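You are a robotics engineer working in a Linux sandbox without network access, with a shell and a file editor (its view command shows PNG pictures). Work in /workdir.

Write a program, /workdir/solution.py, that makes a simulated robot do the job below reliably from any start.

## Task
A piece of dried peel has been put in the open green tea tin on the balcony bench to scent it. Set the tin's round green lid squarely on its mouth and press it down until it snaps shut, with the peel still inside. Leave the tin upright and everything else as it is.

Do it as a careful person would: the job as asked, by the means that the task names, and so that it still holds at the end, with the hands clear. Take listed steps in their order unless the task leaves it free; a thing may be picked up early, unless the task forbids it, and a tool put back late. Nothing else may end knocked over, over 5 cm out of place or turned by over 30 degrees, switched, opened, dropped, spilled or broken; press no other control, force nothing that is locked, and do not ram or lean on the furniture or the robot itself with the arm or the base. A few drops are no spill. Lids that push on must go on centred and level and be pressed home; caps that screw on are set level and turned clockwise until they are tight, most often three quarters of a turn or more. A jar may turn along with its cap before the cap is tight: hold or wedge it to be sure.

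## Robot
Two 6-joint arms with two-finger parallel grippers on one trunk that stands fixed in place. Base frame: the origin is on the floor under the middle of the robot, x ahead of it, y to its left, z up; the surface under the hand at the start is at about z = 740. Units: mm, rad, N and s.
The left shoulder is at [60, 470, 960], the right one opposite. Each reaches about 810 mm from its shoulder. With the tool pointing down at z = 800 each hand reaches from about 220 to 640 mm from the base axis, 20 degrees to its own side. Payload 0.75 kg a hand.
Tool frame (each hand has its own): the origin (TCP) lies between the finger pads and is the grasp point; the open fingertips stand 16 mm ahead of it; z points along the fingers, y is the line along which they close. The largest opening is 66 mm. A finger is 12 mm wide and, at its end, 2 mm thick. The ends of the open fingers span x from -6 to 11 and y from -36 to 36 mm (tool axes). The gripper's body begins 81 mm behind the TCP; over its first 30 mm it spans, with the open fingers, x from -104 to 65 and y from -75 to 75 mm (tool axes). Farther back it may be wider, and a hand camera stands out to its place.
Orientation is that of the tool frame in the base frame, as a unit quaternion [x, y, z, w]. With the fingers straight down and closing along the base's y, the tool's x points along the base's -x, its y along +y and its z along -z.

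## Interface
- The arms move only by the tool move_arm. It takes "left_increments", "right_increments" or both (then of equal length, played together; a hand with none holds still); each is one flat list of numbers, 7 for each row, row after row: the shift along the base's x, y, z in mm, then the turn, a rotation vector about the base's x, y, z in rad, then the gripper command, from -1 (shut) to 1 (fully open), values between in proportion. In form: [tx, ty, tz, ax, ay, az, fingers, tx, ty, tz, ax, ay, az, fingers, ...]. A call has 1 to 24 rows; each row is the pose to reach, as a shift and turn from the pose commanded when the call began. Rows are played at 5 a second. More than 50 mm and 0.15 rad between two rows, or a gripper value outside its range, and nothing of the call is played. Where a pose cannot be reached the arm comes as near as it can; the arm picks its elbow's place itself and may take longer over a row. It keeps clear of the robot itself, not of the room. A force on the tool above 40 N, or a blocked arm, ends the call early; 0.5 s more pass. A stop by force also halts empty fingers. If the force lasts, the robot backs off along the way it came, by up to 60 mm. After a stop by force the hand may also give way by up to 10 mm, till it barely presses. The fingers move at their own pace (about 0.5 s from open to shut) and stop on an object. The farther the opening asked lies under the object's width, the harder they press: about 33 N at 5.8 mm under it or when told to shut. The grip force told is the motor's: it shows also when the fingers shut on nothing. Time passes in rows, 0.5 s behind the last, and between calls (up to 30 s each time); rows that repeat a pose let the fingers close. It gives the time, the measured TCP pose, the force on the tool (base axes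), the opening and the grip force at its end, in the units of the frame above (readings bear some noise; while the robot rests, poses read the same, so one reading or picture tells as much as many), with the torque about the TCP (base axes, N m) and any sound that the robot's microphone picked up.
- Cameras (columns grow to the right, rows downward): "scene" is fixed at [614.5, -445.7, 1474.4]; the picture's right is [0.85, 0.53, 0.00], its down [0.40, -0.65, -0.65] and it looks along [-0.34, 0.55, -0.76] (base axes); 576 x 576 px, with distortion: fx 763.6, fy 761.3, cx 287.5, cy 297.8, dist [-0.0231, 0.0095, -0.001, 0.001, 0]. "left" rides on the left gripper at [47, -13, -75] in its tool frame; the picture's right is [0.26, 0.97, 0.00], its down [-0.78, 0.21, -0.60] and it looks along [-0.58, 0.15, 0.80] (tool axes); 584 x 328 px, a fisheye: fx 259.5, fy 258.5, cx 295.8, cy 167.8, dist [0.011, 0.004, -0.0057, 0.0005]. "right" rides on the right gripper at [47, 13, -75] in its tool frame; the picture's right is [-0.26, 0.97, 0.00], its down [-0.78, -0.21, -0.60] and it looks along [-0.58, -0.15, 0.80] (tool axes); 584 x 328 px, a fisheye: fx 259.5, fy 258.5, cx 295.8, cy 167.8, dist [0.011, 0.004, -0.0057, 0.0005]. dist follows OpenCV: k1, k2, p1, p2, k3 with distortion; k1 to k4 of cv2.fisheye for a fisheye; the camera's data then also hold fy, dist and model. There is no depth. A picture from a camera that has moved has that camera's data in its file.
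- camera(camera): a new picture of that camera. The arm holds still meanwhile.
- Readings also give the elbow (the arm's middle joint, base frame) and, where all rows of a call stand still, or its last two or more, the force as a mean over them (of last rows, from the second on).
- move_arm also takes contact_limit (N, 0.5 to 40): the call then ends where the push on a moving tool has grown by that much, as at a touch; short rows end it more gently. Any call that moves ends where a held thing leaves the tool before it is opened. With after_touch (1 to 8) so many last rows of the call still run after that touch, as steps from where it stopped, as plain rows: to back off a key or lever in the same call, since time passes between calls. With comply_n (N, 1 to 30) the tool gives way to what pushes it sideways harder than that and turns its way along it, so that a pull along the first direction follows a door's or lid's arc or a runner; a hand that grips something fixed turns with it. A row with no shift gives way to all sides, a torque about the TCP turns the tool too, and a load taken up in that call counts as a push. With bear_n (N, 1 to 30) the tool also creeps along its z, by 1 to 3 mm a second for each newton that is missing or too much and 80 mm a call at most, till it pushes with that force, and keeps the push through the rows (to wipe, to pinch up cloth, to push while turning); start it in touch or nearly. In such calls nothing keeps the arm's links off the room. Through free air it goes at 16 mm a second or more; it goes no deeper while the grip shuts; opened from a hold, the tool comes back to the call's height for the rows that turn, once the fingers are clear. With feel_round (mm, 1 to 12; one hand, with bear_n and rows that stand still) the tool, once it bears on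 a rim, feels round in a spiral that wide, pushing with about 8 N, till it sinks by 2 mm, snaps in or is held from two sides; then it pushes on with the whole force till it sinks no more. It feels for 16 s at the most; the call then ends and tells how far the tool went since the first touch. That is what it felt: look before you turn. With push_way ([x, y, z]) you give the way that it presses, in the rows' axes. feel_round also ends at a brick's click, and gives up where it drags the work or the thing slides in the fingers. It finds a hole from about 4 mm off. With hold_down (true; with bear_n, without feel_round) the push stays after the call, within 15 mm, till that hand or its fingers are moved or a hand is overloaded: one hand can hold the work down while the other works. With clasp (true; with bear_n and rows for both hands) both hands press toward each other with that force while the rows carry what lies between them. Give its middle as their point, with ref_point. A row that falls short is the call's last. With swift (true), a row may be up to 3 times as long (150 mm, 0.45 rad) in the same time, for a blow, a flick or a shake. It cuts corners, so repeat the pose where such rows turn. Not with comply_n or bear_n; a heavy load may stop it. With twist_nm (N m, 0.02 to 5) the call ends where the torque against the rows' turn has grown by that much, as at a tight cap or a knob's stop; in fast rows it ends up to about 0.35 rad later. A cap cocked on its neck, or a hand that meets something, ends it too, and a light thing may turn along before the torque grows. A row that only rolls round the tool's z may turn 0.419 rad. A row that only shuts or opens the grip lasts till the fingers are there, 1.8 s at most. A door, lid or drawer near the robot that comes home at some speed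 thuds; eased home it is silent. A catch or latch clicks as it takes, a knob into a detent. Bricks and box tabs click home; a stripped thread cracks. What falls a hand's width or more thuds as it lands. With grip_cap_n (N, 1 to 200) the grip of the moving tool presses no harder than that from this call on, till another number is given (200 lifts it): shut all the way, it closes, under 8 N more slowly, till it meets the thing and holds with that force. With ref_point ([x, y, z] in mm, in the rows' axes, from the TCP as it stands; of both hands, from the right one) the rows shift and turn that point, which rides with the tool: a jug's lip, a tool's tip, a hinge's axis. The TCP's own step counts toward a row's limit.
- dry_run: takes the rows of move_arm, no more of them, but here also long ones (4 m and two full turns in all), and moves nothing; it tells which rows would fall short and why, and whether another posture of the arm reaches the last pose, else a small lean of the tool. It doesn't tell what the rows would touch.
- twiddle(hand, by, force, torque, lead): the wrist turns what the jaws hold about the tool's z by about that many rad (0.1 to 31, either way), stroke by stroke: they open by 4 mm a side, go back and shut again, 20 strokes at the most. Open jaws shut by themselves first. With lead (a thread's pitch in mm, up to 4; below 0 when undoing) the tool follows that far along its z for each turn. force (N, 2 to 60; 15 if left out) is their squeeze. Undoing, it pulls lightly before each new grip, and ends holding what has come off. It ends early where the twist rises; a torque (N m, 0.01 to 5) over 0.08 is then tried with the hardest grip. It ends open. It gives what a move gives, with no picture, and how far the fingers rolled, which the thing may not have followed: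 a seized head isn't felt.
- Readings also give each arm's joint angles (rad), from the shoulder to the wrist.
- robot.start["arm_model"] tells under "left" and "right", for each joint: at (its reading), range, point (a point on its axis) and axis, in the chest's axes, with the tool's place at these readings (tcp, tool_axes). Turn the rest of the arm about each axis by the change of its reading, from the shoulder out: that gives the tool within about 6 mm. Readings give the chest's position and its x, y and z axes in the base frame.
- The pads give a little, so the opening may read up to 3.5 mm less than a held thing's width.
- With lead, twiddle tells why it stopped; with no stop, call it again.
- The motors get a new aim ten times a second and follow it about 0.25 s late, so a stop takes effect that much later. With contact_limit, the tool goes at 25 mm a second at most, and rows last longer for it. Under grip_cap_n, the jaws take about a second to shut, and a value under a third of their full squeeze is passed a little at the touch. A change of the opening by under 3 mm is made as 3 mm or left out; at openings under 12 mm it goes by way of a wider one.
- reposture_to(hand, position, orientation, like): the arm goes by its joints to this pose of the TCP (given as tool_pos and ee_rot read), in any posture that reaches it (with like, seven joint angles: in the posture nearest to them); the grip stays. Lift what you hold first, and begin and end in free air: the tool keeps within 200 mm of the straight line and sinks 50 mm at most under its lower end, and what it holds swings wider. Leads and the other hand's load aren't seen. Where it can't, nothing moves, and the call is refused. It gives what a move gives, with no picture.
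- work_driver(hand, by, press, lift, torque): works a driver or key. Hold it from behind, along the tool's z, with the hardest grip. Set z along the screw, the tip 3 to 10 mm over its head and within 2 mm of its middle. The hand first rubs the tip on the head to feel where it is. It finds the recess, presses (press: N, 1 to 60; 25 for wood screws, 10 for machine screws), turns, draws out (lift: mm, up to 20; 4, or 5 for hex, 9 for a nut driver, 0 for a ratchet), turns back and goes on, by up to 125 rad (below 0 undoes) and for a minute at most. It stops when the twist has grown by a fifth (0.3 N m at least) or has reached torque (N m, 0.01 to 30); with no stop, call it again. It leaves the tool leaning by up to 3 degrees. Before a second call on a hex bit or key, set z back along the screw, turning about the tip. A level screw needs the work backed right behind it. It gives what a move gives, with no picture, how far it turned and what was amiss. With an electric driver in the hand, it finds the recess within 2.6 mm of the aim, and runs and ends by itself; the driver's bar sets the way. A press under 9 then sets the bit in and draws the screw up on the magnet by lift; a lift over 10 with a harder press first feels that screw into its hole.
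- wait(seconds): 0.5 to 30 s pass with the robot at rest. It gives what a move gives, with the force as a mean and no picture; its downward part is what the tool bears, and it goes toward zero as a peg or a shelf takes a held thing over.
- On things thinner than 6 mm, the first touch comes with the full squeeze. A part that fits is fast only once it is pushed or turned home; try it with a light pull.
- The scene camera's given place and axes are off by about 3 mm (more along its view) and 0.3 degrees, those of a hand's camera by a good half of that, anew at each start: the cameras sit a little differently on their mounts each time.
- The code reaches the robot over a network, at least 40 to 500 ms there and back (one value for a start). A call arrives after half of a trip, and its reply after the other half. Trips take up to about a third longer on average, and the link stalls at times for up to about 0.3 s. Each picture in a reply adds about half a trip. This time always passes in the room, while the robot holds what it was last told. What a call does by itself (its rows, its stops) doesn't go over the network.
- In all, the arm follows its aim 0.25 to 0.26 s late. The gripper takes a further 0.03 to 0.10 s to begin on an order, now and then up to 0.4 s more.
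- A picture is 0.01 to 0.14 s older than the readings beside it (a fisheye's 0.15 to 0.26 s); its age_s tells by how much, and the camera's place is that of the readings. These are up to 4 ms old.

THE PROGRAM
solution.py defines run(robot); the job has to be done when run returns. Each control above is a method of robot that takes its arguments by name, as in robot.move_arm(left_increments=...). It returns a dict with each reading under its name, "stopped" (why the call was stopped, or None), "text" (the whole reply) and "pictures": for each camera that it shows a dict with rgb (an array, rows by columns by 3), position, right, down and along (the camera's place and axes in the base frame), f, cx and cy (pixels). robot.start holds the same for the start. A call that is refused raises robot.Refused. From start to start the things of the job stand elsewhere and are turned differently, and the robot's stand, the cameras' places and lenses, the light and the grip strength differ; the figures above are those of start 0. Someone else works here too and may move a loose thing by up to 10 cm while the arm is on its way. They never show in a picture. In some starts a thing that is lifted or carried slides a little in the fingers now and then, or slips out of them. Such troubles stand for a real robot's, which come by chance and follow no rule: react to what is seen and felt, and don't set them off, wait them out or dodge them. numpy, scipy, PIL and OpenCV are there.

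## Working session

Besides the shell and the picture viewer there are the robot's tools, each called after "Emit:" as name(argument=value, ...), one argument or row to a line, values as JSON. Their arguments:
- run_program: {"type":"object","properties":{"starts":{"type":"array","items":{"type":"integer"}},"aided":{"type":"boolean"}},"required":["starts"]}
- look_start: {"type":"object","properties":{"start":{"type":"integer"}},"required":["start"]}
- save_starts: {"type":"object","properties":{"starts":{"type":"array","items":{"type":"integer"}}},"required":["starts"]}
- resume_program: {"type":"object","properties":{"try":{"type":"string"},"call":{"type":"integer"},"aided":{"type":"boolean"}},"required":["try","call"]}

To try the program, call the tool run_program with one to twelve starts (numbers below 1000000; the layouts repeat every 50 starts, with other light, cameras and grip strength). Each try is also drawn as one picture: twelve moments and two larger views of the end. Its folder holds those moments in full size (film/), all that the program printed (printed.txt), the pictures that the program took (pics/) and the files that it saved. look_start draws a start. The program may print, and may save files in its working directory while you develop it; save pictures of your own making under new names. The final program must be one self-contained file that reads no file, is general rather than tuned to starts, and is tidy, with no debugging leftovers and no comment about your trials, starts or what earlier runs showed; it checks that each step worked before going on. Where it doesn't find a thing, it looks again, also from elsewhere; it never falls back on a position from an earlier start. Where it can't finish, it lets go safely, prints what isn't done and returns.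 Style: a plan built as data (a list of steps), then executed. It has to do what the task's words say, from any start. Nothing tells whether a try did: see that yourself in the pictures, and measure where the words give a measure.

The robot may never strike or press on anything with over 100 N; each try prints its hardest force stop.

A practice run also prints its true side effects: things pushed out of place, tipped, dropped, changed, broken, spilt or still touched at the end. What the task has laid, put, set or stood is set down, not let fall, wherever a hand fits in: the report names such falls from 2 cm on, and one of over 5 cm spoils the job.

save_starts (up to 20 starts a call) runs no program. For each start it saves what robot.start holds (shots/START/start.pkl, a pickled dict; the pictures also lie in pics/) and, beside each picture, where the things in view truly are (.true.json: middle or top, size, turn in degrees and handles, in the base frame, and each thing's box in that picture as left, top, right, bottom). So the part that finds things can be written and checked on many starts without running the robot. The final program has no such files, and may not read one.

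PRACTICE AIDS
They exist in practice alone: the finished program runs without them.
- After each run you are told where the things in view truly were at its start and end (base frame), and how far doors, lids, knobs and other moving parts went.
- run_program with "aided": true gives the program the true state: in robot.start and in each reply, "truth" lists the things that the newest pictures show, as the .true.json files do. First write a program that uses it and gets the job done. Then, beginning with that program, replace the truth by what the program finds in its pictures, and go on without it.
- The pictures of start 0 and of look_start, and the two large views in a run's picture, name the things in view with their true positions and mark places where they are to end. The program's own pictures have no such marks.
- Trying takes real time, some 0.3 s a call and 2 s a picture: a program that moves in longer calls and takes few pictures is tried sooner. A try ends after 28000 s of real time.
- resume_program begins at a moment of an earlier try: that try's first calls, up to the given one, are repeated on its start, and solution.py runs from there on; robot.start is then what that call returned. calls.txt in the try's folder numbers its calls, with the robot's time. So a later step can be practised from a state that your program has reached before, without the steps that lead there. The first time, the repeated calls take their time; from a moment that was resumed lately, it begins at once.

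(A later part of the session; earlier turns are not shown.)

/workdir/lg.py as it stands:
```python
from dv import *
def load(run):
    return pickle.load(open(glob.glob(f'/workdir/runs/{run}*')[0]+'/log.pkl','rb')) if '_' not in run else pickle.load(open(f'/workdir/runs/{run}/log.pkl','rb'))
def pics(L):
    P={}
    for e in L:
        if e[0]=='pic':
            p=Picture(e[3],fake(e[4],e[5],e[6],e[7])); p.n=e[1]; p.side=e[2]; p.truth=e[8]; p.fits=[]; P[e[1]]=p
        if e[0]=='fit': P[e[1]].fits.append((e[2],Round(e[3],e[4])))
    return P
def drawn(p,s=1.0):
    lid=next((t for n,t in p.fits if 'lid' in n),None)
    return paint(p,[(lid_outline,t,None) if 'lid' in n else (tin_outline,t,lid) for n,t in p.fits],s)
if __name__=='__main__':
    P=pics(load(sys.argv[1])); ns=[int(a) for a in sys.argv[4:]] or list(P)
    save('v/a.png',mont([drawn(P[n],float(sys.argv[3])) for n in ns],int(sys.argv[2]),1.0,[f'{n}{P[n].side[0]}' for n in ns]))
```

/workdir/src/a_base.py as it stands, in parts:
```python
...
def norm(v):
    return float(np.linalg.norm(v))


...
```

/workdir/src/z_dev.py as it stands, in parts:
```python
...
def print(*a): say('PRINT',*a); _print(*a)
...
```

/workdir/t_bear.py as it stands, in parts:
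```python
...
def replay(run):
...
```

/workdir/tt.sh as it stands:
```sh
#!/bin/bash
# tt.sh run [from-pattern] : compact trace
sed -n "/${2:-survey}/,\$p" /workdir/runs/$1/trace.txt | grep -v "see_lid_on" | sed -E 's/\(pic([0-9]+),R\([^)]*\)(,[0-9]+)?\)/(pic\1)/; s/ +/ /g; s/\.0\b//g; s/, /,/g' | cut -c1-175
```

Emit:
run_program(
  starts=[5,12,15,16,17,18,19,20,21,22],
  aided=true,
)

```text
start 5: the program ran to its end; ended at 234 s after 153 calls; force stops 0; side effects: none; picture: runs/019_start5/film.png
truly, at the start (base frame, mm): green tea tin middle [530.0, -34.0, 803.0], turned 90.0 degrees; lid middle [510.0, 80.0, 777.0], turned 90.0 degrees; iron heat dial middle [430.0, 395.0, 819.0], turned to 0.0 degrees (shut 0.0, open 270.0); laundry soap middle [510.0, 80.0, 756.0], turned 90.0 degrees; dried peel middle [530.0, -34.0, 749.0], turned 90.0 degrees; clothes peg middle [350.0, -314.0, 745.0], turned 120.0 degrees; iron middle [430.0, 380.0, 816.0], turned 90.0 degrees; clothes peg middle [604.0, -274.0, 749.0], turned 89.0 degrees
truly, at the end (base frame, mm): green tea tin middle [529.0, -34.0, 803.0], turned 90.0 degrees; lid middle [529.0, -34.0, 866.0], turned 80.0 degrees; laundry soap middle [509.0, 80.0, 756.0], turned 89.0 degrees; iron heat dial middle [430.0, 395.0, 819.0], turned to 0.0 degrees (shut 0.0, open 270.0); clothes peg middle [350.0, -314.0, 745.0], turned 120.0 degrees; clothes peg middle [604.0, -274.0, 749.0], turned 89.0 degrees; iron middle [430.0, 380.0, 816.0], turned 90.0 degrees; clothes peg middle [629.0, -279.0, 749.0], turned 90.0 degrees; clothes peg middle [655.0, -281.0, 749.0], turned 91.0 degrees; clothes peg middle [604.0, -345.0, 749.0], turned 91.0 degrees; clothes peg middle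 [680.0, -275.0, 749.0], turned 90.0 degrees; clothes peg middle [629.0, -347.0, 749.0], turned 92.0 degrees; peg basket middle [650.0, -344.0, 765.0], turned 90.0 degrees; spring onion pot middle [730.0, 220.0, 919.0], turned 90.0 degrees; clothes peg middle [655.0, -353.0, 749.0], turned 88.0 degrees; clothes peg middle [681.0, -347.0, 749.0], turned 92.0 degrees
truly, parts that move: iron heat dial turns from 0 (shut) to 270 (open) degrees: 0 at the start, 0 to 0 on the way, 0 at the end
solution.py:1065: RuntimeWarning: invalid value encountered in arcsin
  if isinstance(v,np.ndarray): return str(v if v.ndim==1 and abs(norm(v)-1)>1e-6 else v[:2]/DEG if v.ndim==1 else f'y{bearing(v[:,2])/DEG:.0f}p{-np.arcsin(v[2,2])/DEG:.0f}')
The lid is snapped shut on the tin.
END t=234 lid [529, -34, 866]/0 tin [529, -34, 803]/0 cpu 39 nudges 5 surveys 1

start 12: the program ran to its end; ended at 180 s after 104 calls; force stops 0; side effects: none; picture: runs/019_start12/film.png
truly, at the start (base frame, mm): green tea tin middle [480.0, -137.0, 803.0], turned 90.0 degrees; lid middle [460.0, 80.0, 777.0], turned 90.0 degrees; clothes peg middle [300.0, -417.0, 745.0], turned 120.0 degrees; clothes peg middle [529.0, -391.0, 749.0], turned 89.0 degrees; clothes peg middle [554.0, -377.0, 749.0], turned 89.0 degrees; laundry soap middle [460.0, 80.0, 756.0], turned 90.0 degrees; clothes peg middle [579.0, -382.0, 749.0], turned 90.0 degrees; mill water cup middle [410.0, -520.0, 783.0], turned 90.0 degrees; clothes peg middle [528.0, -459.0, 749.0], turned 90.0 degrees; clothes peg middle [605.0, -384.0, 749.0], turned 91.0 degrees; clothes peg middle [554.0, -448.0, 749.0], turned 91.0 degrees; clothes peg middle [630.0, -378.0, 749.0], turned 90.0 degrees; soaked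 bean cup middle [300.0, -540.0, 783.0], turned 90.0 degrees; clothes peg middle [579.0, -450.0, 749.0], turned 92.0 degrees; iron heat dial middle [380.0, 395.0, 819.0], turned to 0.0 degrees (shut 0.0, open 270.0); peg basket middle [600.0, -447.0, 765.0], turned 90.0 degrees
truly, at the end (base frame, mm): green tea tin middle [479.0, -135.0, 803.0], turned 91.0 degrees; lid middle [479.0, -135.0, 866.0], turned 57.0 degrees; laundry soap middle [460.0, 80.0, 756.0], turned 90.0 degrees; clothes peg middle [300.0, -417.0, 745.0], turned 120.0 degrees; clothes peg middle [554.0, -377.0, 749.0], turned 89.0 degrees; clothes peg middle [579.0, -382.0, 749.0], turned 90.0 degrees; clothes peg middle [605.0, -384.0, 749.0], turned 91.0 degrees; mill water cup middle [410.0, -520.0, 783.0], turned 90.0 degrees; clothes peg middle [554.0, -448.0, 749.0], turned 91.0 degrees; clothes peg middle [630.0, -378.0, 749.0], turned 90.0 degrees; clothes peg middle [579.0, -450.0, 749.0], turned 92.0 degrees; soaked bean cup middle [300.0, -540.0, 783.0], turned 90.0 degrees; iron heat dial middle [380.0, 395.0, 819.0], turned to 0.0 degrees (shut 0.0, open 270.0); peg basket middle [600.0, -447.0, 765.0], turned 90.0 degrees; clothes peg middle [605.0, -456.0, 749.0], turned 88.0 degrees; clothes peg middle [631.0, -450.0, 749.0], turned 92.0 degrees
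truly, parts that move: iron heat dial turns from 0 (shut) to 270 (open) degrees: 0 at the start, 0 to 0 on the way, 0 at the end
solution.py:1065: RuntimeWarning: invalid value encountered in arcsin
  if isinstance(v,np.ndarray): return str(v if v.ndim==1 and abs(norm(v)-1)>1e-6 else v[:2]/DEG if v.ndim==1 else f'y{bearing(v[:,2])/DEG:.0f}p{-np.arcsin(v[2,2])/DEG:.0f}')
The lid is snapped shut on the tin.
END t=180 lid [479, -135, 866]/0 tin [479, -135, 803]/0 cpu 21 nudges 3 surveys 1

start 15: the program ran to its end; ended at 204 s after 127 calls; force stops 0; side effects: none; picture: runs/019_start15/film.png
truly, at the start (base frame, mm): green tea tin middle [480.0, -168.0, 803.0], turned 90.0 degrees; lid middle [460.0, 80.0, 777.0], turned 90.0 degrees; laundry soap middle [460.0, 80.0, 756.0], turned 90.0 degrees; clothes peg middle [300.0, -448.0, 745.0], turned 120.0 degrees; iron heat dial middle [380.0, 395.0, 819.0], turned to 0.0 degrees (shut 0.0, open 270.0); mill water cup middle [410.0, -520.0, 783.0], turned 90.0 degrees; clothes peg middle [554.0, -408.0, 749.0], turned 89.0 degrees; soaked bean cup middle [300.0, -540.0, 783.0], turned 90.0 degrees; clothes peg middle [579.0, -413.0, 749.0], turned 90.0 degrees; iron middle [380.0, 380.0, 816.0], turned 90.0 degrees; clothes peg middle [605.0, -415.0, 749.0], turned 91.0 degrees
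truly, at the end (base frame, mm): green tea tin middle [480.0, -169.0, 803.0], turned 90.0 degrees; lid middle [480.0, -169.0, 866.0], turned 58.0 degrees; laundry soap middle [459.0, 80.0, 756.0], turned 89.0 degrees; clothes peg middle [300.0, -448.0, 745.0], turned 120.0 degrees; clothes peg middle [554.0, -408.0, 749.0], turned 89.0 degrees; mill water cup middle [410.0, -520.0, 783.0], turned 90.0 degrees; clothes peg middle [579.0, -413.0, 749.0], turned 90.0 degrees; clothes peg middle [605.0, -415.0, 749.0], turned 91.0 degrees; soaked bean cup middle [300.0, -540.0, 783.0], turned 90.0 degrees; clothes peg middle [554.0, -479.0, 749.0], turned 91.0 degrees; clothes peg middle [630.0, -409.0, 749.0], turned 90.0 degrees; clothes peg middle [579.0, -481.0, 749.0], turned 92.0 degrees; iron heat dial middle [380.0, 395.0, 819.0], turned to 0.0 degrees (shut 0.0, open 270.0); peg basket middle [600.0, -478.0, 765.0], turned 90.0 degrees; spring onion pot middle [680.0, 220.0, 919.0], turned 90.0 degrees; clothes peg middle [605.0, -487.0, 749.0], turned 88.0 degrees
truly, parts that move: iron heat dial turns from 0 (shut) to 270 (open) degrees: 0 at the start, 0 to 0 on the way, 0 at the end
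solution.py:1065: RuntimeWarning: invalid value encountered in arcsin
  if isinstance(v,np.ndarray): return str(v if v.ndim==1 and abs(norm(v)-1)>1e-6 else v[:2]/DEG if v.ndim==1 else f'y{bearing(v[:,2])/DEG:.0f}p{-np.arcsin(v[2,2])/DEG:.0f}')
The lid is snapped shut on the tin.
END t=203 lid [480, -169, 866]/0 tin [480, -169, 803]/0 cpu 22 nudges 5 surveys 1

start 16: the program ran to its end; ended at 175 s after 88 calls; force stops 0; side effects: none; picture: runs/019_start16/film.png
truly, at the start (base frame, mm): green tea tin middle [530.0, -174.0, 803.0], turned 90.0 degrees; clothes peg middle [350.0, -454.0, 745.0], turned 120.0 degrees; mill water cup middle [460.0, -520.0, 783.0], turned 90.0 degrees; soaked bean cup middle [350.0, -540.0, 783.0], turned 90.0 degrees; clothes peg middle [579.0, -428.0, 749.0], turned 89.0 degrees; clothes peg middle [604.0, -414.0, 749.0], turned 89.0 degrees; lid middle [510.0, 80.0, 777.0], turned 90.0 degrees; clothes peg middle [629.0, -419.0, 749.0], turned 90.0 degrees; laundry soap middle [510.0, 80.0, 756.0], turned 90.0 degrees; clothes peg middle [604.0, -485.0, 749.0], turned 91.0 degrees; clothes peg middle [655.0, -421.0, 749.0], turned 91.0 degrees; clothes peg middle [629.0, -487.0, 749.0], turned 92.0 degrees; clothes peg middle [680.0, -415.0, 749.0], turned 90.0 degrees; peg basket middle [650.0, -484.0, 765.0], turned 90.0 degrees; clothes peg middle [655.0, -493.0, 749.0], turned 88.0 degrees; clothes peg middle [681.0, -487.0, 749.0], turned 92.0 degrees
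truly, at the end (base frame, mm): green tea tin middle [530.0, -174.0, 803.0], turned 90.0 degrees; lid middle [530.0, -174.0, 866.0], turned 64.0 degrees; laundry soap middle [508.0, 79.0, 756.0], turned 91.0 degrees; clothes peg middle [350.0, -454.0, 745.0], turned 120.0 degrees; clothes peg middle [579.0, -428.0, 749.0], turned 89.0 degrees; mill water cup middle [460.0, -520.0, 783.0], turned 90.0 degrees; clothes peg middle [604.0, -414.0, 749.0], turned 89.0 degrees; clothes peg middle [629.0, -419.0, 749.0], turned 90.0 degrees; soaked bean cup middle [350.0, -540.0, 783.0], turned 90.0 degrees; clothes peg middle [655.0, -421.0, 749.0], turned 91.0 degrees; clothes peg middle [604.0, -485.0, 749.0], turned 91.0 degrees; clothes peg middle [680.0, -415.0, 749.0], turned 90.0 degrees; clothes peg middle [629.0, -487.0, 749.0], turned 92.0 degrees; iron heat dial middle [430.0, 395.0, 819.0], turned to 0.0 degrees (shut 0.0, open 270.0); peg basket middle [650.0, -484.0, 765.0], turned 90.0 degrees; spring onion pot middle [730.0, 220.0, 919.0], turned 90.0 degrees
truly, parts that move: iron heat dial turns from 0 (shut) to 270 (open) degrees: 0 at the start, 0 to 0 on the way, 0 at the end
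solution.py:1065: RuntimeWarning: invalid value encountered in arcsin
  if isinstance(v,np.ndarray): return str(v if v.ndim==1 and abs(norm(v)-1)>1e-6 else v[:2]/DEG if v.ndim==1 else f'y{bearing(v[:,2])/DEG:.0f}p{-np.arcsin(v[2,2])/DEG:.0f}')
The lid is snapped shut on the tin.
END t=175 lid [530, -174, 866]/0 tin [530, -174, 803]/0 cpu 18 nudges 2 surveys 1

start 17: the program ran to its end; ended at 178 s after 119 calls; force stops 0; side effects: none; picture: runs/019_start17/film.png
truly, at the start (base frame, mm): green tea tin middle [432.0, -120.0, 803.0], turned 90.0 degrees; lid middle [460.0, 30.0, 777.0], turned 90.0 degrees; laundry soap middle [460.0, 30.0, 756.0], turned 90.0 degrees; iron heat dial middle [380.0, 345.0, 819.0], turned to 0.0 degrees (shut 0.0, open 270.0); iron middle [380.0, 330.0, 816.0], turned 90.0 degrees; dried peel middle [432.0, -120.0, 749.0], turned 90.0 degrees; spring onion pot middle [680.0, 170.0, 919.0], turned 90.0 degrees; clothes peg middle [252.0, -400.0, 745.0], turned 120.0 degrees; clothes peg middle [481.0, -374.0, 749.0], turned 89.0 degrees; clothes peg middle [506.0, -360.0, 749.0], turned 89.0 degrees; iron cord middle [609.0, 341.0, 772.0]
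truly, at the end (base frame, mm): green tea tin middle [433.0, -120.0, 803.0], turned 90.0 degrees; lid middle [433.0, -120.0, 866.0], turned 46.0 degrees; laundry soap middle [458.0, 31.0, 756.0], turned 89.0 degrees; iron heat dial middle [380.0, 345.0, 819.0], turned to 0.0 degrees (shut 0.0, open 270.0); clothes peg middle [252.0, -400.0, 745.0], turned 120.0 degrees; clothes peg middle [506.0, -360.0, 749.0], turned 89.0 degrees; iron middle [380.0, 330.0, 816.0], turned 90.0 degrees; clothes peg middle [531.0, -365.0, 749.0], turned 90.0 degrees; clothes peg middle [557.0, -367.0, 749.0], turned 91.0 degrees; clothes peg middle [506.0, -431.0, 749.0], turned 91.0 degrees; clothes peg middle [582.0, -361.0, 749.0], turned 90.0 degrees; clothes peg middle [531.0, -433.0, 749.0], turned 92.0 degrees; peg basket middle [552.0, -430.0, 765.0], turned 90.0 degrees; clothes peg middle [557.0, -439.0, 749.0], turned 88.0 degrees; spring onion pot middle [680.0, 170.0, 919.0], turned 90.0 degrees; clothes peg middle [583.0, -433.0, 749.0], turned 92.0 degrees
truly, parts that move: iron heat dial turns from 0 (shut) to 270 (open) degrees: 0 at the start, 0 to 0 on the way, 0 at the end
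solution.py:1065: RuntimeWarning: invalid value encountered in arcsin
  if isinstance(v,np.ndarray): return str(v if v.ndim==1 and abs(norm(v)-1)>1e-6 else v[:2]/DEG if v.ndim==1 else f'y{bearing(v[:,2])/DEG:.0f}p{-np.arcsin(v[2,2])/DEG:.0f}')
The lid is snapped shut on the tin.
END t=178 lid [433, -120, 866]/0 tin [433, -120, 803]/0 cpu 22 nudges 4 surveys 1

start 18: the program ran to its end; ended at 138 s after 90 calls; force stops 0; side effects: none; picture: runs/019_start18/film.png
truly, at the start (base frame, mm): green tea tin middle [446.0, -120.0, 803.0], turned 90.0 degrees; lid middle [460.0, 30.0, 777.0], turned 90.0 degrees; laundry soap middle [460.0, 30.0, 756.0], turned 90.0 degrees; iron heat dial middle [380.0, 345.0, 819.0], turned to 0.0 degrees (shut 0.0, open 270.0); iron middle [380.0, 330.0, 816.0], turned 90.0 degrees; dried peel middle [446.0, -120.0, 749.0], turned 90.0 degrees; clothes peg middle [266.0, -400.0, 745.0], turned 120.0 degrees; spring onion pot middle [680.0, 170.0, 919.0], turned 90.0 degrees; iron cord middle [609.0, 341.0, 772.0]; clothes peg middle [520.0, -360.0, 749.0], turned 89.0 degrees; clothes peg middle [545.0, -365.0, 749.0], turned 90.0 degrees
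truly, at the end (base frame, mm): green tea tin middle [447.0, -120.0, 803.0], turned 90.0 degrees; lid middle [447.0, -120.0, 866.0], turned 55.0 degrees; laundry soap middle [459.0, 30.0, 756.0], turned 90.0 degrees; clothes peg middle [266.0, -400.0, 745.0], turned 120.0 degrees; iron heat dial middle [380.0, 345.0, 819.0], turned to 0.0 degrees (shut 0.0, open 270.0); clothes peg middle [520.0, -360.0, 749.0], turned 89.0 degrees; clothes peg middle [545.0, -365.0, 749.0], turned 90.0 degrees; iron middle [380.0, 330.0, 816.0], turned 90.0 degrees; clothes peg middle [571.0, -367.0, 749.0], turned 91.0 degrees; clothes peg middle [520.0, -431.0, 749.0], turned 91.0 degrees; clothes peg middle [596.0, -361.0, 749.0], turned 90.0 degrees; clothes peg middle [546.0, -432.0, 749.0], turned 92.0 degrees; peg basket middle [566.0, -430.0, 765.0], turned 90.0 degrees; clothes peg middle [571.0, -439.0, 749.0], turned 88.0 degrees; spring onion pot middle [680.0, 170.0, 919.0], turned 90.0 degrees; clothes peg middle [597.0, -432.0, 749.0], turned 92.0 degrees
truly, parts that move: iron heat dial turns from 0 (shut) to 270 (open) degrees: 0 at the start, 0 to 0 on the way, 0 at the end
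solution.py:1065: RuntimeWarning: invalid value encountered in arcsin
  if isinstance(v,np.ndarray): return str(v if v.ndim==1 and abs(norm(v)-1)>1e-6 else v[:2]/DEG if v.ndim==1 else f'y{bearing(v[:,2])/DEG:.0f}p{-np.arcsin(v[2,2])/DEG:.0f}')
The lid is snapped shut on the tin.
END t=138 lid [447, -120, 866]/0 tin [447, -120, 803]/0 cpu 19 nudges 2 surveys 1

start 19: the program ran to its end; ended at 157 s after 96 calls; force stops 0; side effects: none; picture: runs/019_start19/film.png
truly, at the start (base frame, mm): green tea tin middle [530.0, -112.0, 803.0], turned 90.0 degrees; lid middle [510.0, 130.0, 777.0], turned 90.0 degrees; laundry soap middle [510.0, 130.0, 756.0], turned 90.0 degrees; iron heat dial middle [430.0, 445.0, 819.0], turned to 0.0 degrees (shut 0.0, open 270.0); iron middle [430.0, 430.0, 816.0], turned 90.0 degrees; clothes peg middle [350.0, -392.0, 745.0], turned 120.0 degrees
truly, at the end (base frame, mm): green tea tin middle [530.0, -112.0, 803.0], turned 90.0 degrees; lid middle [530.0, -112.0, 866.0], turned 51.0 degrees; laundry soap middle [508.0, 130.0, 756.0], turned 91.0 degrees; clothes peg middle [350.0, -392.0, 745.0], turned 120.0 degrees; clothes peg middle [604.0, -352.0, 749.0], turned 89.0 degrees; mill water cup middle [460.0, -470.0, 783.0], turned 90.0 degrees; clothes peg middle [629.0, -357.0, 749.0], turned 90.0 degrees; clothes peg middle [655.0, -359.0, 749.0], turned 91.0 degrees; soaked bean cup middle [350.0, -490.0, 783.0], turned 90.0 degrees; clothes peg middle [604.0, -423.0, 749.0], turned 91.0 degrees; clothes peg middle [680.0, -353.0, 749.0], turned 90.0 degrees; clothes peg middle [629.0, -425.0, 749.0], turned 92.0 degrees; peg basket middle [650.0, -422.0, 765.0], turned 90.0 degrees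; clothes peg middle [655.0, -431.0, 749.0], turned 88.0 degrees; clothes peg middle [681.0, -425.0, 749.0], turned 92.0 degrees; clothes peg middle [604.0, -494.0, 749.0], turned 89.0 degrees
truly, parts that move: iron heat dial turns from 0 (shut) to 270 (open) degrees: 0 at the start, 0 to 0 on the way, 0 at the end
solution.py:1065: RuntimeWarning: invalid value encountered in arcsin
  if isinstance(v,np.ndarray): return str(v if v.ndim==1 and abs(norm(v)-1)>1e-6 else v[:2]/DEG if v.ndim==1 else f'y{bearing(v[:,2])/DEG:.0f}p{-np.arcsin(v[2,2])/DEG:.0f}')
The lid is snapped shut on the tin.
END t=157 lid [530, -112, 866]/0 tin [530, -112, 803]/0 cpu 19 nudges 2 surveys 1

start 20: the program ran to its end; ended at 152 s after 87 calls; force stops 0; side effects: none; picture: runs/019_start20/film.png
truly, at the start (base frame, mm): green tea tin middle [530.0, 23.0, 803.0], turned 90.0 degrees; lid middle [510.0, 130.0, 777.0], turned 90.0 degrees; laundry soap middle [510.0, 130.0, 756.0], turned 90.0 degrees; clothes peg middle [350.0, -257.0, 745.0], turned 120.0 degrees; iron heat dial middle [430.0, 445.0, 819.0], turned to 0.0 degrees (shut 0.0, open 270.0); dried peel middle [530.0, 23.0, 749.0], turned 90.0 degrees; iron middle [430.0, 430.0, 816.0], turned 90.0 degrees
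truly, at the end (base frame, mm): green tea tin middle [530.0, 24.0, 803.0], turned 89.0 degrees; lid middle [530.0, 24.0, 866.0], turned 84.0 degrees; laundry soap middle [509.0, 130.0, 756.0], turned 90.0 degrees; clothes peg middle [350.0, -257.0, 745.0], turned 120.0 degrees; clothes peg middle [579.0, -231.0, 749.0], turned 89.0 degrees; clothes peg middle [604.0, -217.0, 749.0], turned 89.0 degrees; clothes peg middle [578.0, -299.0, 749.0], turned 90.0 degrees; clothes peg middle [629.0, -222.0, 749.0], turned 90.0 degrees; clothes peg middle [604.0, -288.0, 749.0], turned 91.0 degrees; clothes peg middle [655.0, -224.0, 749.0], turned 91.0 degrees; clothes peg middle [629.0, -290.0, 749.0], turned 92.0 degrees; iron heat dial middle [430.0, 445.0, 819.0], turned to 0.0 degrees (shut 0.0, open 270.0); peg basket middle [650.0, -287.0, 765.0], turned 90.0 degrees; clothes peg middle [579.0, -367.0, 749.0], turned 91.0 degrees; clothes peg middle [680.0, -218.0, 749.0], turned 90.0 degrees; spring onion pot middle [730.0, 270.0, 919.0], turned 90.0 degrees
truly, parts that move: iron heat dial turns from 0 (shut) to 270 (open) degrees: 0 at the start, 0 to 0 on the way, 0 at the end
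solution.py:1065: RuntimeWarning: invalid value encountered in arcsin
  if isinstance(v,np.ndarray): return str(v if v.ndim==1 and abs(norm(v)-1)>1e-6 else v[:2]/DEG if v.ndim==1 else f'y{bearing(v[:,2])/DEG:.0f}p{-np.arcsin(v[2,2])/DEG:.0f}')
The lid is snapped shut on the tin.
END t=151 lid [530, 24, 866]/0 tin [530, 24, 803]/0 cpu 33 nudges 1 surveys 1

start 21: the program ran to its end; ended at 337 s after 209 calls; force stops 11, the hardest at 40 N; side effects: none; picture: runs/019_start21/film.png
truly, at the start (base frame, mm): green tea tin middle [530.0, -74.0, 803.0], turned 90.0 degrees; lid middle [510.0, 130.0, 777.0], turned 90.0 degrees; laundry soap middle [510.0, 130.0, 756.0], turned 90.0 degrees; clothes peg middle [350.0, -354.0, 745.0], turned 120.0 degrees; iron heat dial middle [430.0, 445.0, 819.0], turned to 0.0 degrees (shut 0.0, open 270.0); iron middle [430.0, 430.0, 816.0], turned 90.0 degrees; clothes peg middle [604.0, -314.0, 749.0], turned 89.0 degrees; soaked bean cup middle [350.0, -490.0, 783.0], turned 90.0 degrees; mill water cup middle [460.0, -470.0, 783.0], turned 90.0 degrees; clothes peg middle [629.0, -319.0, 749.0], turned 90.0 degrees; clothes peg middle [604.0, -385.0, 749.0], turned 91.0 degrees
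truly, at the end (base frame, mm): green tea tin middle [529.0, -73.0, 803.0], turned 91.0 degrees; lid middle [529.0, -73.0, 867.0], turned 65.0 degrees; laundry soap middle [508.0, 130.0, 756.0], turned 89.0 degrees; clothes peg middle [604.0, -385.0, 749.0], turned 91.0 degrees; peg basket middle [650.0, -384.0, 765.0], turned 90.0 degrees; clothes peg middle [629.0, -387.0, 749.0], turned 92.0 degrees; clothes peg middle [681.0, -387.0, 749.0], turned 92.0 degrees; clothes peg middle [655.0, -393.0, 749.0], turned 88.0 degrees; spring onion pot middle [730.0, 270.0, 919.0], turned 90.0 degrees; iron heat dial middle [430.0, 445.0, 819.0], turned to 0.0 degrees (shut 0.0, open 270.0); clothes peg middle [350.0, -354.0, 745.0], turned 120.0 degrees; clothes peg middle [629.0, -458.0, 749.0], turned 91.0 degrees; iron middle [430.0, 430.0, 816.0], turned 90.0 degrees; clothes peg middle [680.0, -457.0, 749.0], turned 89.0 degrees; clothes peg middle [654.0, -463.0, 749.0], turned 90.0 degrees; clothes peg middle [706.0, -460.0, 749.0], turned 90.0 degrees
truly, parts that move: iron heat dial turns from 0 (shut) to 270 (open) degrees: 0 at the start, 0 to 0 on the way, 0 at the end
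solution.py:1065: RuntimeWarning: invalid value encountered in arcsin
  if isinstance(v,np.ndarray): return str(v if v.ndim==1 and abs(norm(v)-1)>1e-6 else v[:2]/DEG if v.ndim==1 else f'y{bearing(v[:,2])/DEG:.0f}p{-np.arcsin(v[2,2])/DEG:.0f}')
Setback: stopped in row 4 (right hand): the force on the tool passed its limit at 40 N (the readings are from after the stop); the commanded pose is now the measured one.
Setback: stopped in row 4 (right hand): the force on the tool passed its limit at 40 N (the readings are from after the stop); the commanded pose is now the measured one.
Setback: stopped in row 3 (right hand): the force on the tool passed its limit at 40 N (the readings are from after the stop); the commanded pose is now the measured one.
Setback: stopped in row 4 (right hand): the force on the tool passed its limit at 40 N (the readings are from after the stop); the commanded pose is now the measured one.
Setback: stopped in row 3 (right hand): the force on the tool passed its limit at 40 N (the readings are from after the stop); the commanded pose is now the measured one.
Setback: stopped in row 3 (right hand): the force on the tool passed its limit at 40 N (the readings are from after the stop); the commanded pose is now the measured one.
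Setback: stopped in row 4 (right hand): the force on the tool passed its limit at 40 N (the readings are from after the stop); the commanded pose is now the measured one.
Not done: centre the lid on the mouth; press the lid until it snaps; see that the lid sits square.
END t=337 lid [529, -73, 867]/0 tin [529, -73, 803]/0 cpu 95 nudges 9 surveys 7

start 22: the program ran to its end; ended at 282 s after 132 calls; force stops 0; side effects: none; picture: runs/019_start22/film.png
truly, at the start (base frame, mm): green tea tin middle [480.0, -131.0, 803.0], turned 90.0 degrees; lid middle [460.0, 80.0, 777.0], turned 90.0 degrees; laundry soap middle [460.0, 80.0, 756.0], turned 90.0 degrees; clothes peg middle [300.0, -411.0, 745.0], turned 120.0 degrees; dried peel middle [480.0, -131.0, 749.0], turned 90.0 degrees; iron heat dial middle [380.0, 395.0, 819.0], turned to 0.0 degrees (shut 0.0, open 270.0); clothes peg middle [554.0, -371.0, 749.0], turned 89.0 degrees; mill water cup middle [410.0, -520.0, 783.0], turned 90.0 degrees; soaked bean cup middle [300.0, -540.0, 783.0], turned 90.0 degrees; clothes peg middle [579.0, -376.0, 749.0], turned 90.0 degrees; iron middle [380.0, 380.0, 816.0], turned 90.0 degrees; clothes peg middle [554.0, -442.0, 749.0], turned 91.0 degrees; clothes peg middle [605.0, -378.0, 749.0], turned 91.0 degrees
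truly, at the end (base frame, mm): green tea tin middle [479.0, -132.0, 803.0], turned 90.0 degrees; lid middle [479.0, -132.0, 866.0], turned 46.0 degrees; laundry soap middle [456.0, 80.0, 756.0], turned 90.0 degrees; clothes peg middle [300.0, -411.0, 745.0], turned 120.0 degrees; clothes peg middle [554.0, -371.0, 749.0], turned 89.0 degrees; clothes peg middle [579.0, -376.0, 749.0], turned 90.0 degrees; clothes peg middle [605.0, -378.0, 749.0], turned 91.0 degrees; iron heat dial middle [380.0, 395.0, 819.0], turned to 0.0 degrees (shut 0.0, open 270.0); clothes peg middle [554.0, -442.0, 749.0], turned 91.0 degrees; clothes peg middle [630.0, -372.0, 749.0], turned 90.0 degrees; clothes peg middle [580.0, -443.0, 749.0], turned 92.0 degrees; peg basket middle [600.0, -441.0, 765.0], turned 90.0 degrees; soaked bean cup middle [300.0, -540.0, 783.0], turned 90.0 degrees; iron middle [380.0, 380.0, 816.0], turned 90.0 degrees; spring onion pot middle [680.0, 220.0, 919.0], turned 90.0 degrees; clothes peg middle [605.0, -450.0, 749.0], turned 88.0 degrees
truly, parts that move: iron heat dial turns from 0 (shut) to 270 (open) degrees: 0 at the start, 0 to 0 on the way, 0 at the end
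Setback: the lid is not where it was.
Setback: the lid is not where it was.
Setback: the lid is not where it was.
Setback: the lid is not where it was.
Setback: the lid is not where it was.
Setback: the lid is not where it was.
solution.py:1065: RuntimeWarning: invalid value encountered in arcsin
  if isinstance(v,np.ndarray): return str(v if v.ndim==1 and abs(norm(v)-1)>1e-6 else v[:2]/DEG if v.ndim==1 else f'y{bearing(v[:,2])/DEG:.0f}p{-np.arcsin(v[2,2])/DEG:.0f}')
The lid is snapped shut on the tin.
END t=282 lid [479, -132, 866]/0 tin [479, -132, 803]/0 cpu 67 nudges 2 surveys 7
```

```bash
cd /workdir; sed -i 's/-np.arcsin(v\[2,2\])/-np.arcsin(np.clip(v[2,2],-1,1))/' src/z_dev.py; for s in 5 12 15 16 17 18 19 20 22; do echo == $s; ./tt.sh 019_start$s take_posts | grep -E "measure_seat|stance \(\[|snap$" | sed -E 's/measure_seat \(\) //; s/ t=.* lid / L/; s/ tin / T/; s/,803\]/]/' ; done; echo; ./tt.sh 019_start21 take_posts | grep -E "measure_seat|stance|!!|X " | head -30 | cut -c1-150
```

```text
== 5
 ([-12.2 3.7 3.2],[-8.4 1.7]) L[517,-30,870]/10 T[530,-34]/0
 stance ([ 55.4 -14.6]) (right,y43p66) L[517,-30,870]/10 T[530,-34]/0
 ([-5. 3.4 3.4],[-5.9 2.6]) L[525,-30,870]/8 T[530,-34]/0
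 stance ([ 50.3 -27.4]) (right,y43p63) L[525,-30,870]/8 T[530,-34]/0
 ([4.8 4.8 3.7],[6. 3.8]) L[535,-29,870]/8 T[530,-34]/0
 stance ([-44.8 -35.8]) (left,y-56p51) L[535,-29,870]/8 T[530,-34]/0
 ([5. 3.3 1.7],[5.5 3. ]) L[535,-29,870]/8 T[530,-34]/0
 ([ 2.9 -3. 1.8],[ 4.8 -4.8]) L[533,-37,870]/7 T[530,-34]/0
 stance ([-40.3 40.8]) (right,y52p63) L[533,-37,870]/7 T[530,-34]/0
 ([ 3.3 -2.5 2.3],[ 5.1 -4.1]) L[533,-37,870]/7 T[530,-34]/0
 ([-2.9 -0.7 2.3],[-4.8 -3.1]) L[526,-35,870]/7 T[530,-34]/0
 stance ([51.3 25.4]) (right,y43p66) L[526,-35,870]/7 T[530,-34]/0
 ([0.4 0.5 0.2],[ 0.3 -0.3]) L[530,-34,867]/0 T[530,-34]/0
 !! 147 None snap
 ([ 0. 0.1 -0.8],[ 0. -0.2]) L[529,-34,866]/0 T[529,-34]/0
== 12
 ([-11.7 8.8 3.7],[-7.9 5.2]) L[468,-129,870]/10 T[480,-137]/0
 stance ([ 46.6 -33.3]) (right,y37p72) L[468,-129,870]/10 T[480,-137]/0
 ([-6.6 6.4 3.7],[-5.7 5.3]) L[473,-131,870]/9 T[480,-137]/0
 stance ([ 41.4 -39.6]) (right,y37p72) L[473,-131,870]/9 T[480,-137]/0
 ([ 2.8 -3.8 2.8],[ 4.1 -6.3]) L[483,-141,870]/8 T[480,-137]/0
 stance ([-32.5 47.2]) (right,y47p72) L[483,-141,870]/8 T[480,-137]/0
 ([-0.1 0.1 0.6],[ 0.5 -0.5]) L[479,-135,867]/0 T[479,-135]/0
 !! 98 None snap
 ([-0.4 -0.1 -0.2],[-0.1 -0.6]) L[479,-135,866]/0 T[479,-135]/0
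== 15
 ([-19.2 15.7 3.4],[-9.3 6.3]) L[461,-153,869]/12 T[480,-168]/0
 stance ([ 45.4 -34.9]) (right,y35p72) L[461,-153,869]/12 T[480,-168]/0
 ([-3.5 9.6 4. ],[-2.4 8. ]) L[476,-158,870]/9 T[480,-168]/0
 stance ([ 18.2 -54.3]) (right,y25p72) L[476,-158,870]/9 T[480,-168]/0
 ([-3.4 5. 3.9],[-3.1 6. ]) L[476,-163,870]/8 T[480,-168]/0
 stance ([ 29.4 -49.2]) (right,y25p72) L[476,-163,870]/8 T[480,-168]/0
 ([10.8 1.2 3.7],[8.9 0.3]) L[491,-167,870]/9 T[480,-168]/0
 stance ([-57.1 -4.6]) (right,y55p72) L[491,-167,870]/9 T[480,-168]/0
 ([-0.3 3. 3.6],[0.6 5.4]) L[480,-165,870]/6 T[480,-168]/0
 stance ([ -2.2 -57.3]) (right,y15p72) L[480,-165,870]/6 T[480,-168]/0
 ([-0.2 -0.3 0.9],[ 0.1 -0.4]) L[480,-169,867]/0 T[480,-169]/0
 !! 121 None snap
 ([-0.4 -0.2 0. ],[-0.2 -0.7]) L[480,-169,866]/0 T[480,-169]/0
== 16
 ([-25.2 3.3 2.4],[-10.9 0.8]) L[505,-171,869]/12 T[530,-174]/0
 stance ([56.9 -6.4]) (right,y32p72) L[505,-171,869]/12 T[530,-174]/0
 ([-7.1 -2.5 3. ],[-6.2 -2.7]) L[522,-176,870]/8 T[530,-174]/0
 stance ([53.4 20.8]) (right,y32p72) L[522,-176,870]/8 T[530,-174]/0
 ([-0. 0.4 0.7],[ 0.7 -0.5]) L[530,-174,867]/0 T[530,-174]/0
 !! 82 None snap
 ([-0.5 0.2 -0.1],[ 0.1 -1.1]) L[530,-174,866]/0 T[530,-174]/0
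== 17
 ([-12.3 6.6 3.4],[-8.3 3.7]) L[420,-113,870]/10 T[432,-120]/0
 stance ([ 51.2 -25.7]) (right,y44p72) L[420,-113,870]/10 T[432,-120]/0
 ([-4.7 0.9 3.1],[-7.5 1. ]) L[427,-119,870]/8 T[432,-120]/0
 stance ([56.6 -9.1]) (right,y44p72) L[427,-119,870]/8 T[432,-120]/0
 ([ -1.2 -13. 3.4],[-0.8 -9.6]) L[434,-133,870]/9 T[435,-120]/0
 stance ([ 5.1 57.1]) (right,y43p72) L[434,-133,870]/9 T[435,-120]/0
 ([ 1.2 -2.3 2.8],[ 1.3 -5. ]) L[435,-123,870]/5 T[435,-120]/0
 stance ([-18.6 54.2]) (right,y44p72) L[435,-123,870]/5 T[435,-120]/0
 ([0.1 0.5 0.7],[-0. -0.3]) L[434,-119,867]/0 T[434,-119]/0
 !! 113 None snap
 ([-0. 0.1 -0.5],[-0.4 -0.6]) L[433,-120,866]/0 T[433,-120]/0
== 18
 ([-21.3 9.9 2.6],[-10.1 3.1]) L[424,-109,869]/12 T[446,-120]/0
 stance ([ 52.9 -22. ]) (right,y43p72) L[424,-109,869]/12 T[446,-120]/0
 ([-4. 0.6 3.4],[-7.3 0.4]) L[441,-119,870]/8 T[446,-120]/0
 stance ([57.1 -5.2]) (right,y43p72) L[441,-119,870]/8 T[446,-120]/0
 ([0.2 0. 1. ],[-0.1 -0.5]) L[448,-120,867]/0 T[447,-120]/0
 !! 84 None snap
 ([-0.3 -0.3 0.1],[-0.4 -0.9]) L[447,-120,866]/0 T[447,-120]/0
== 19
 ([-24.6 11.3 4. ],[-9.9 4.2]) L[507,-99,869]/13 T[530,-112]/0
 stance ([ 52.3 -23.5]) (right,y37p72) L[507,-99,869]/13 T[530,-112]/0
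 ([-13. 8.5 3.8],[-8.4 4.8]) L[517,-103,870]/10 T[530,-112]/0
 stance ([ 48.7 -30.3]) (right,y37p72) L[517,-103,870]/10 T[530,-112]/0
 ([-0.3 -0.2 1. ],[-0. -0.6]) L[530,-112,867]/0 T[530,-112]/0
 !! 90 None snap
 ([-0.6 -0.3 -0. ],[-0.2 -0.7]) L[530,-112,866]/0 T[530,-112]/0
== 20
 ([-9.4 -0.5 1.9],[-7.9 -1.1]) L[520,24,870]/9 T[530,23]/0
 stance ([57.1 5.1]) (left,y-43p66) L[520,24,870]/9 T[530,23]/0
 ([ 0.3 -0.7 0.1],[ 0.6 -1.1]) L[531,23,867]/0 T[530,23]/0
 !! 81 None snap
 ([-0.3 -0.4 -1. ],[ 0.4 -0.8]) L[530,24,866]/0 T[530,24]/0
== 22
 ([-15.7 12.4 2.9],[-8. 5.3]) L[465,-118,869]/11 T[480,-131]/0
 stance ([ 46. -34.2]) (right,y39p72) L[465,-118,869]/11 T[480,-131]/0
 ([1.5 0.9 3.3],[3.9 1.3]) L[482,-130,870]/4 T[480,-131]/0
 stance ([-53. -21.8]) (right,y59p72) L[482,-130,870]/4 T[480,-131]/0
 ([-0.5 -0.1 1. ],[ 0.1 -0.5]) L[479,-131,867]/0 T[480,-131]/0
 !! 125 None snap
 ([-0.4 -0.2 -0.1],[-0.1 -1. ]) L[479,-132,866]/0 T[479,-132]/0

 stance () (right,y40p63) t=60 lid [510,-62,869]/12 tin [530,-74,803]/0
 measure_seat () ([-20.9 11.3 4.2],[-9.3 5.6]) t=66 lid [510,-62,869]/12 tin [530,-74,803]/0
 stance ([ 50. -28.1]) (right,y40p72) t=66 lid [510,-62,869]/12 tin [530,-74,803]/0
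 measure_seat () ([-6.3 4.5 4.3],[-6.5 4.3]) t=87 lid [524,-69,870]/8 tin [530,-74,803]/0
 stance ([ 47.2 -32.4]) (right,y39p69) t=87 lid [524,-69,870]/8 tin [530,-74,803]/0
 measure_seat () ([5.4 0.9 3.4],[7.7 1.1]) t=108 lid [536,-73,870]/8 tin [530,-74,803]/0
 stance ([-56.6 -8.9]) (right,y59p60) t=108 lid [536,-73,870]/8 tin [530,-74,803]/0
 !! 78 stopped in row 4 (right hand): the force on the tool passed its limit at 40 N (the readings are from after the stop); the commanded pose is now
 X nudge ([5.4 0.9 3.4],[7.7 1.1]) Setback('stopped in row 4 (right hand): the force on the tool passed its limit at 40 N (the readings are from after
 X centre () Setback('stopped in row 4 (right hand): the force on the tool passed its limit at 40 N (the readings are from after the stop); the comman
 !! 79 stopped in row 5 (right hand): the force on the tool passed its limit at 40 N (the readings are from after the stop); the commanded pose is now
 stance () (right,y40p72) t=134 lid [536,-73,870]/8 tin [530,-74,803]/0
 measure_seat () ([5.8 1. 3.1],[7.9 1.2]) t=145 lid [536,-73,870]/8 tin [530,-74,803]/0
 stance ([-56.6 -8.8]) (right,y59p60) t=145 lid [536,-73,870]/8 tin [530,-74,803]/0
 !! 99 stopped in row 4 (right hand): the force on the tool passed its limit at 40 N (the readings are from after the stop); the commanded pose is now
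 X nudge ([5.8 1. 3.1],[7.9 1.2]) Setback('stopped in row 4 (right hand): the force on the tool passed its limit at 40 N (the readings are from after 
 X centre () Setback('stopped in row 4 (right hand): the force on the tool passed its limit at 40 N (the readings are from after the stop); the comman
 stance () (right,y40p72) t=169 lid [536,-73,870]/8 tin [530,-74,803]/0
 measure_seat () ([5.6 1.1 3.3],[7.7 1. ]) t=179 lid [536,-73,870]/8 tin [530,-74,803]/0
 stance ([-56.6 -9. ]) (right,y59p60) t=179 lid [536,-73,870]/8 tin [530,-74,803]/0
 !! 120 stopped in row 3 (right hand): the force on the tool passed its limit at 40 N (the readings are from after the stop); the commanded pose is no
 X nudge ([5.6 1.1 3.3],[7.7 1. ]) Setback('stopped in row 3 (right hand): the force on the tool passed its limit at 40 N (the readings are from after
 X centre () Setback('stopped in row 3 (right hand): the force on the tool passed its limit at 40 N (the readings are from after the stop); the comman
 !! 121 stopped in row 5 (right hand): the force on the tool passed its limit at 40 N (the readings are from after the stop); the commanded pose is no
 stance () (right,y40p72) t=203 lid [536,-73,870]/8 tin [530,-74,803]/0
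 measure_seat () ([5.5 1. 3.3],[7.8 1.2]) t=214 lid [536,-73,870]/8 tin [530,-74,803]/0
 stance ([-56.6 -9.2]) (right,y59p60) t=214 lid [536,-73,870]/8 tin [530,-74,803]/0
 !! 141 stopped in row 4 (right hand): the force on the tool passed its limit at 40 N (the readings are from after the stop); the commanded pose is no
 X nudge ([5.5 1. 3.3],[7.8 1.2]) Setback('stopped in row 4 (right hand): the force on the tool passed its limit at 40 N (the readings are from after 
 X centre () Setback('stopped in row 4 (right hand): the force on the tool passed its limit at 40 N (the readings are from after the stop); the comman
```

```bash
cd /workdir && ./tt.sh 019_start22 | head -12; python lg.py 019_start22 2 1.0 3 4 7 
```

```text
> survey call None
 survey () on the soap t=3 lid [460,80,777]/0 tin [480,-131,803]/0
 R([ 482.1 -140.1 854. ] ax[0.4 0.5] s0.95 v1.00) R([460.3 78.8 764.1] ax[2.6 0.7] s1.00 v1.00) Soap([0. 1.5],92,0.88) [(array([-4.4,-0.7,2.5]),0.88),(array([ 0.8,0.7,-4.7]),0
> pinch call 4
 pinch_way () (left,0.00) t=3 lid [460,80,777]/0 tin [480,-131,803]/0
 X see_lid (pic7) Setback('the lid is not where it was') t=16 lid [460,80,777]/0 tin [480,-131,803]/0
 X pinch () Setback('the lid is not where it was') t=16 lid [460,80,777]/0 tin [480,-131,803]/0
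PRINT Setback: the lid is not where it was.
> withdraw call 7
 withdraw () None t=16 lid [460,80,777]/0 tin [480,-131,803]/0
> survey call 7
 survey () on the soap t=24 lid [460,80,777]/0 tin [480,-131,803]/0
```

View /workdir/v/a.png

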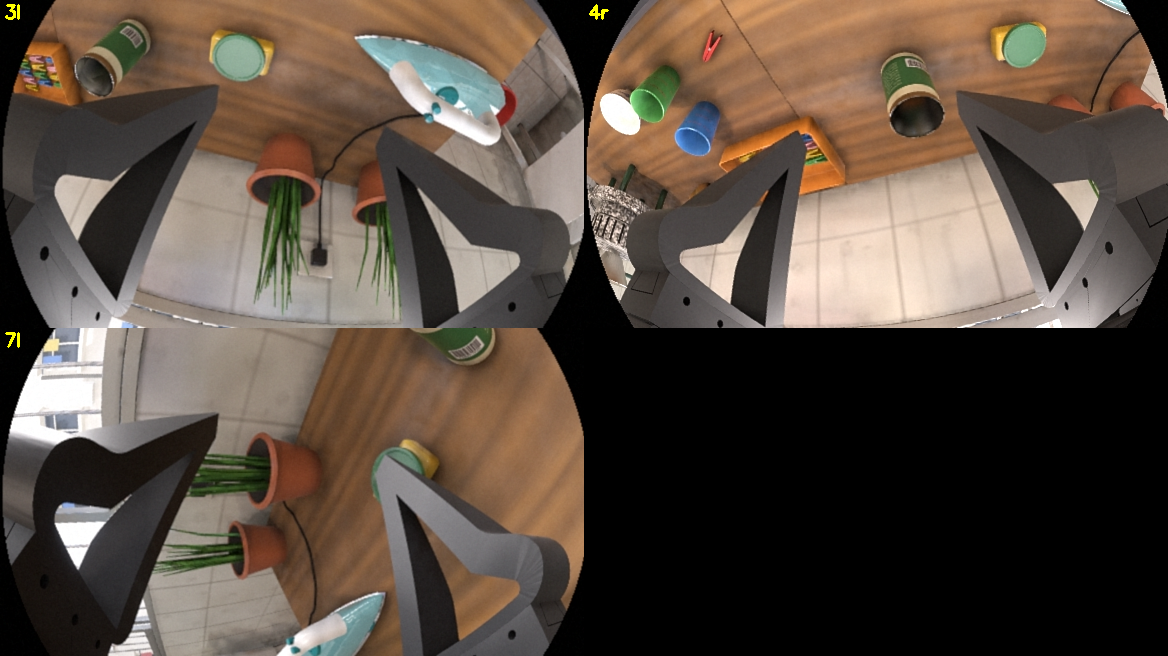

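```bash
cd /workdir && cat > /tmp/t9.py <<'E'
import sys; sys.path.insert(0,'/workdir')
from t_bear import *
run,lo,hi=sys.argv[1],int(sys.argv[2]),int(sys.argv[3])
for n,s,qa,q,p,pa,F,a,T,r in replay(run):
    if lo<=n<=hi: print(n,s[0],'q',np.round(q,2).tolist(),'p',p,'aim',pa,'F',F,round(norm(F)),r['stopped'] and 'STOP')
E
python /tmp/t9.py 019_start21 70 80
```

```text
71 r q [0.62, 0.65, 1.15, 0.26, 0.87, -0.54] p [537.9 -83.3 921.8] aim [542.9 -82.  931.2] F [-20.6 -13.4  -1.6] 25 None
73 r q [0.62, 0.67, 1.18, 0.28, 0.83, -0.56] p [533.5 -79.8 902.5] aim [533.3 -77.6 906.5] F [3.6 1.6 6.5] 8 None
74 r q [0.62, 0.66, 1.17, 0.27, 0.84, -0.55] p [534.4 -78.8 909.4] aim [537.  -74.1 947. ] F [-1.1 -1.  -9.7] 10 None
75 r q [0.63, 0.66, 1.18, 0.27, 0.83, -0.55] p [532.9 -79.4 904.5] aim [534.9 -78.9 908.2] F [3.2 2.9 6.9] 8 None
77 r q [0.58, 1.0, 0.56, 0.25, 1.12, -0.52] p [601.5 -65.4 900.3] aim [605.2 -65.4 911.1] F [-31.2 -19.3  -3.8] 37 None
78 r q [0.58, 1.0, 0.56, 0.24, 1.11, -0.52] p [601.2 -64.2 899.6] aim [601.2 -64.2 899.6] F [-22.9 -14.9  -4.1] 28 STOP
79 r q [0.57, 0.91, 0.62, 0.25, 1.1, -0.53] p [601.5 -72.3 940. ] aim [601.5 -72.3 940. ] F [-27.8 -18.7  -3.5] 34 STOP
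80 l q [1.05, 0.03, 1.54, -0.26, 1.43, 1.07] p [ 300.9  151.5 1068.2] aim [ 299.5  153.3 1087.6] F [ 1.3 -0.6 -8.3] 8 None
```

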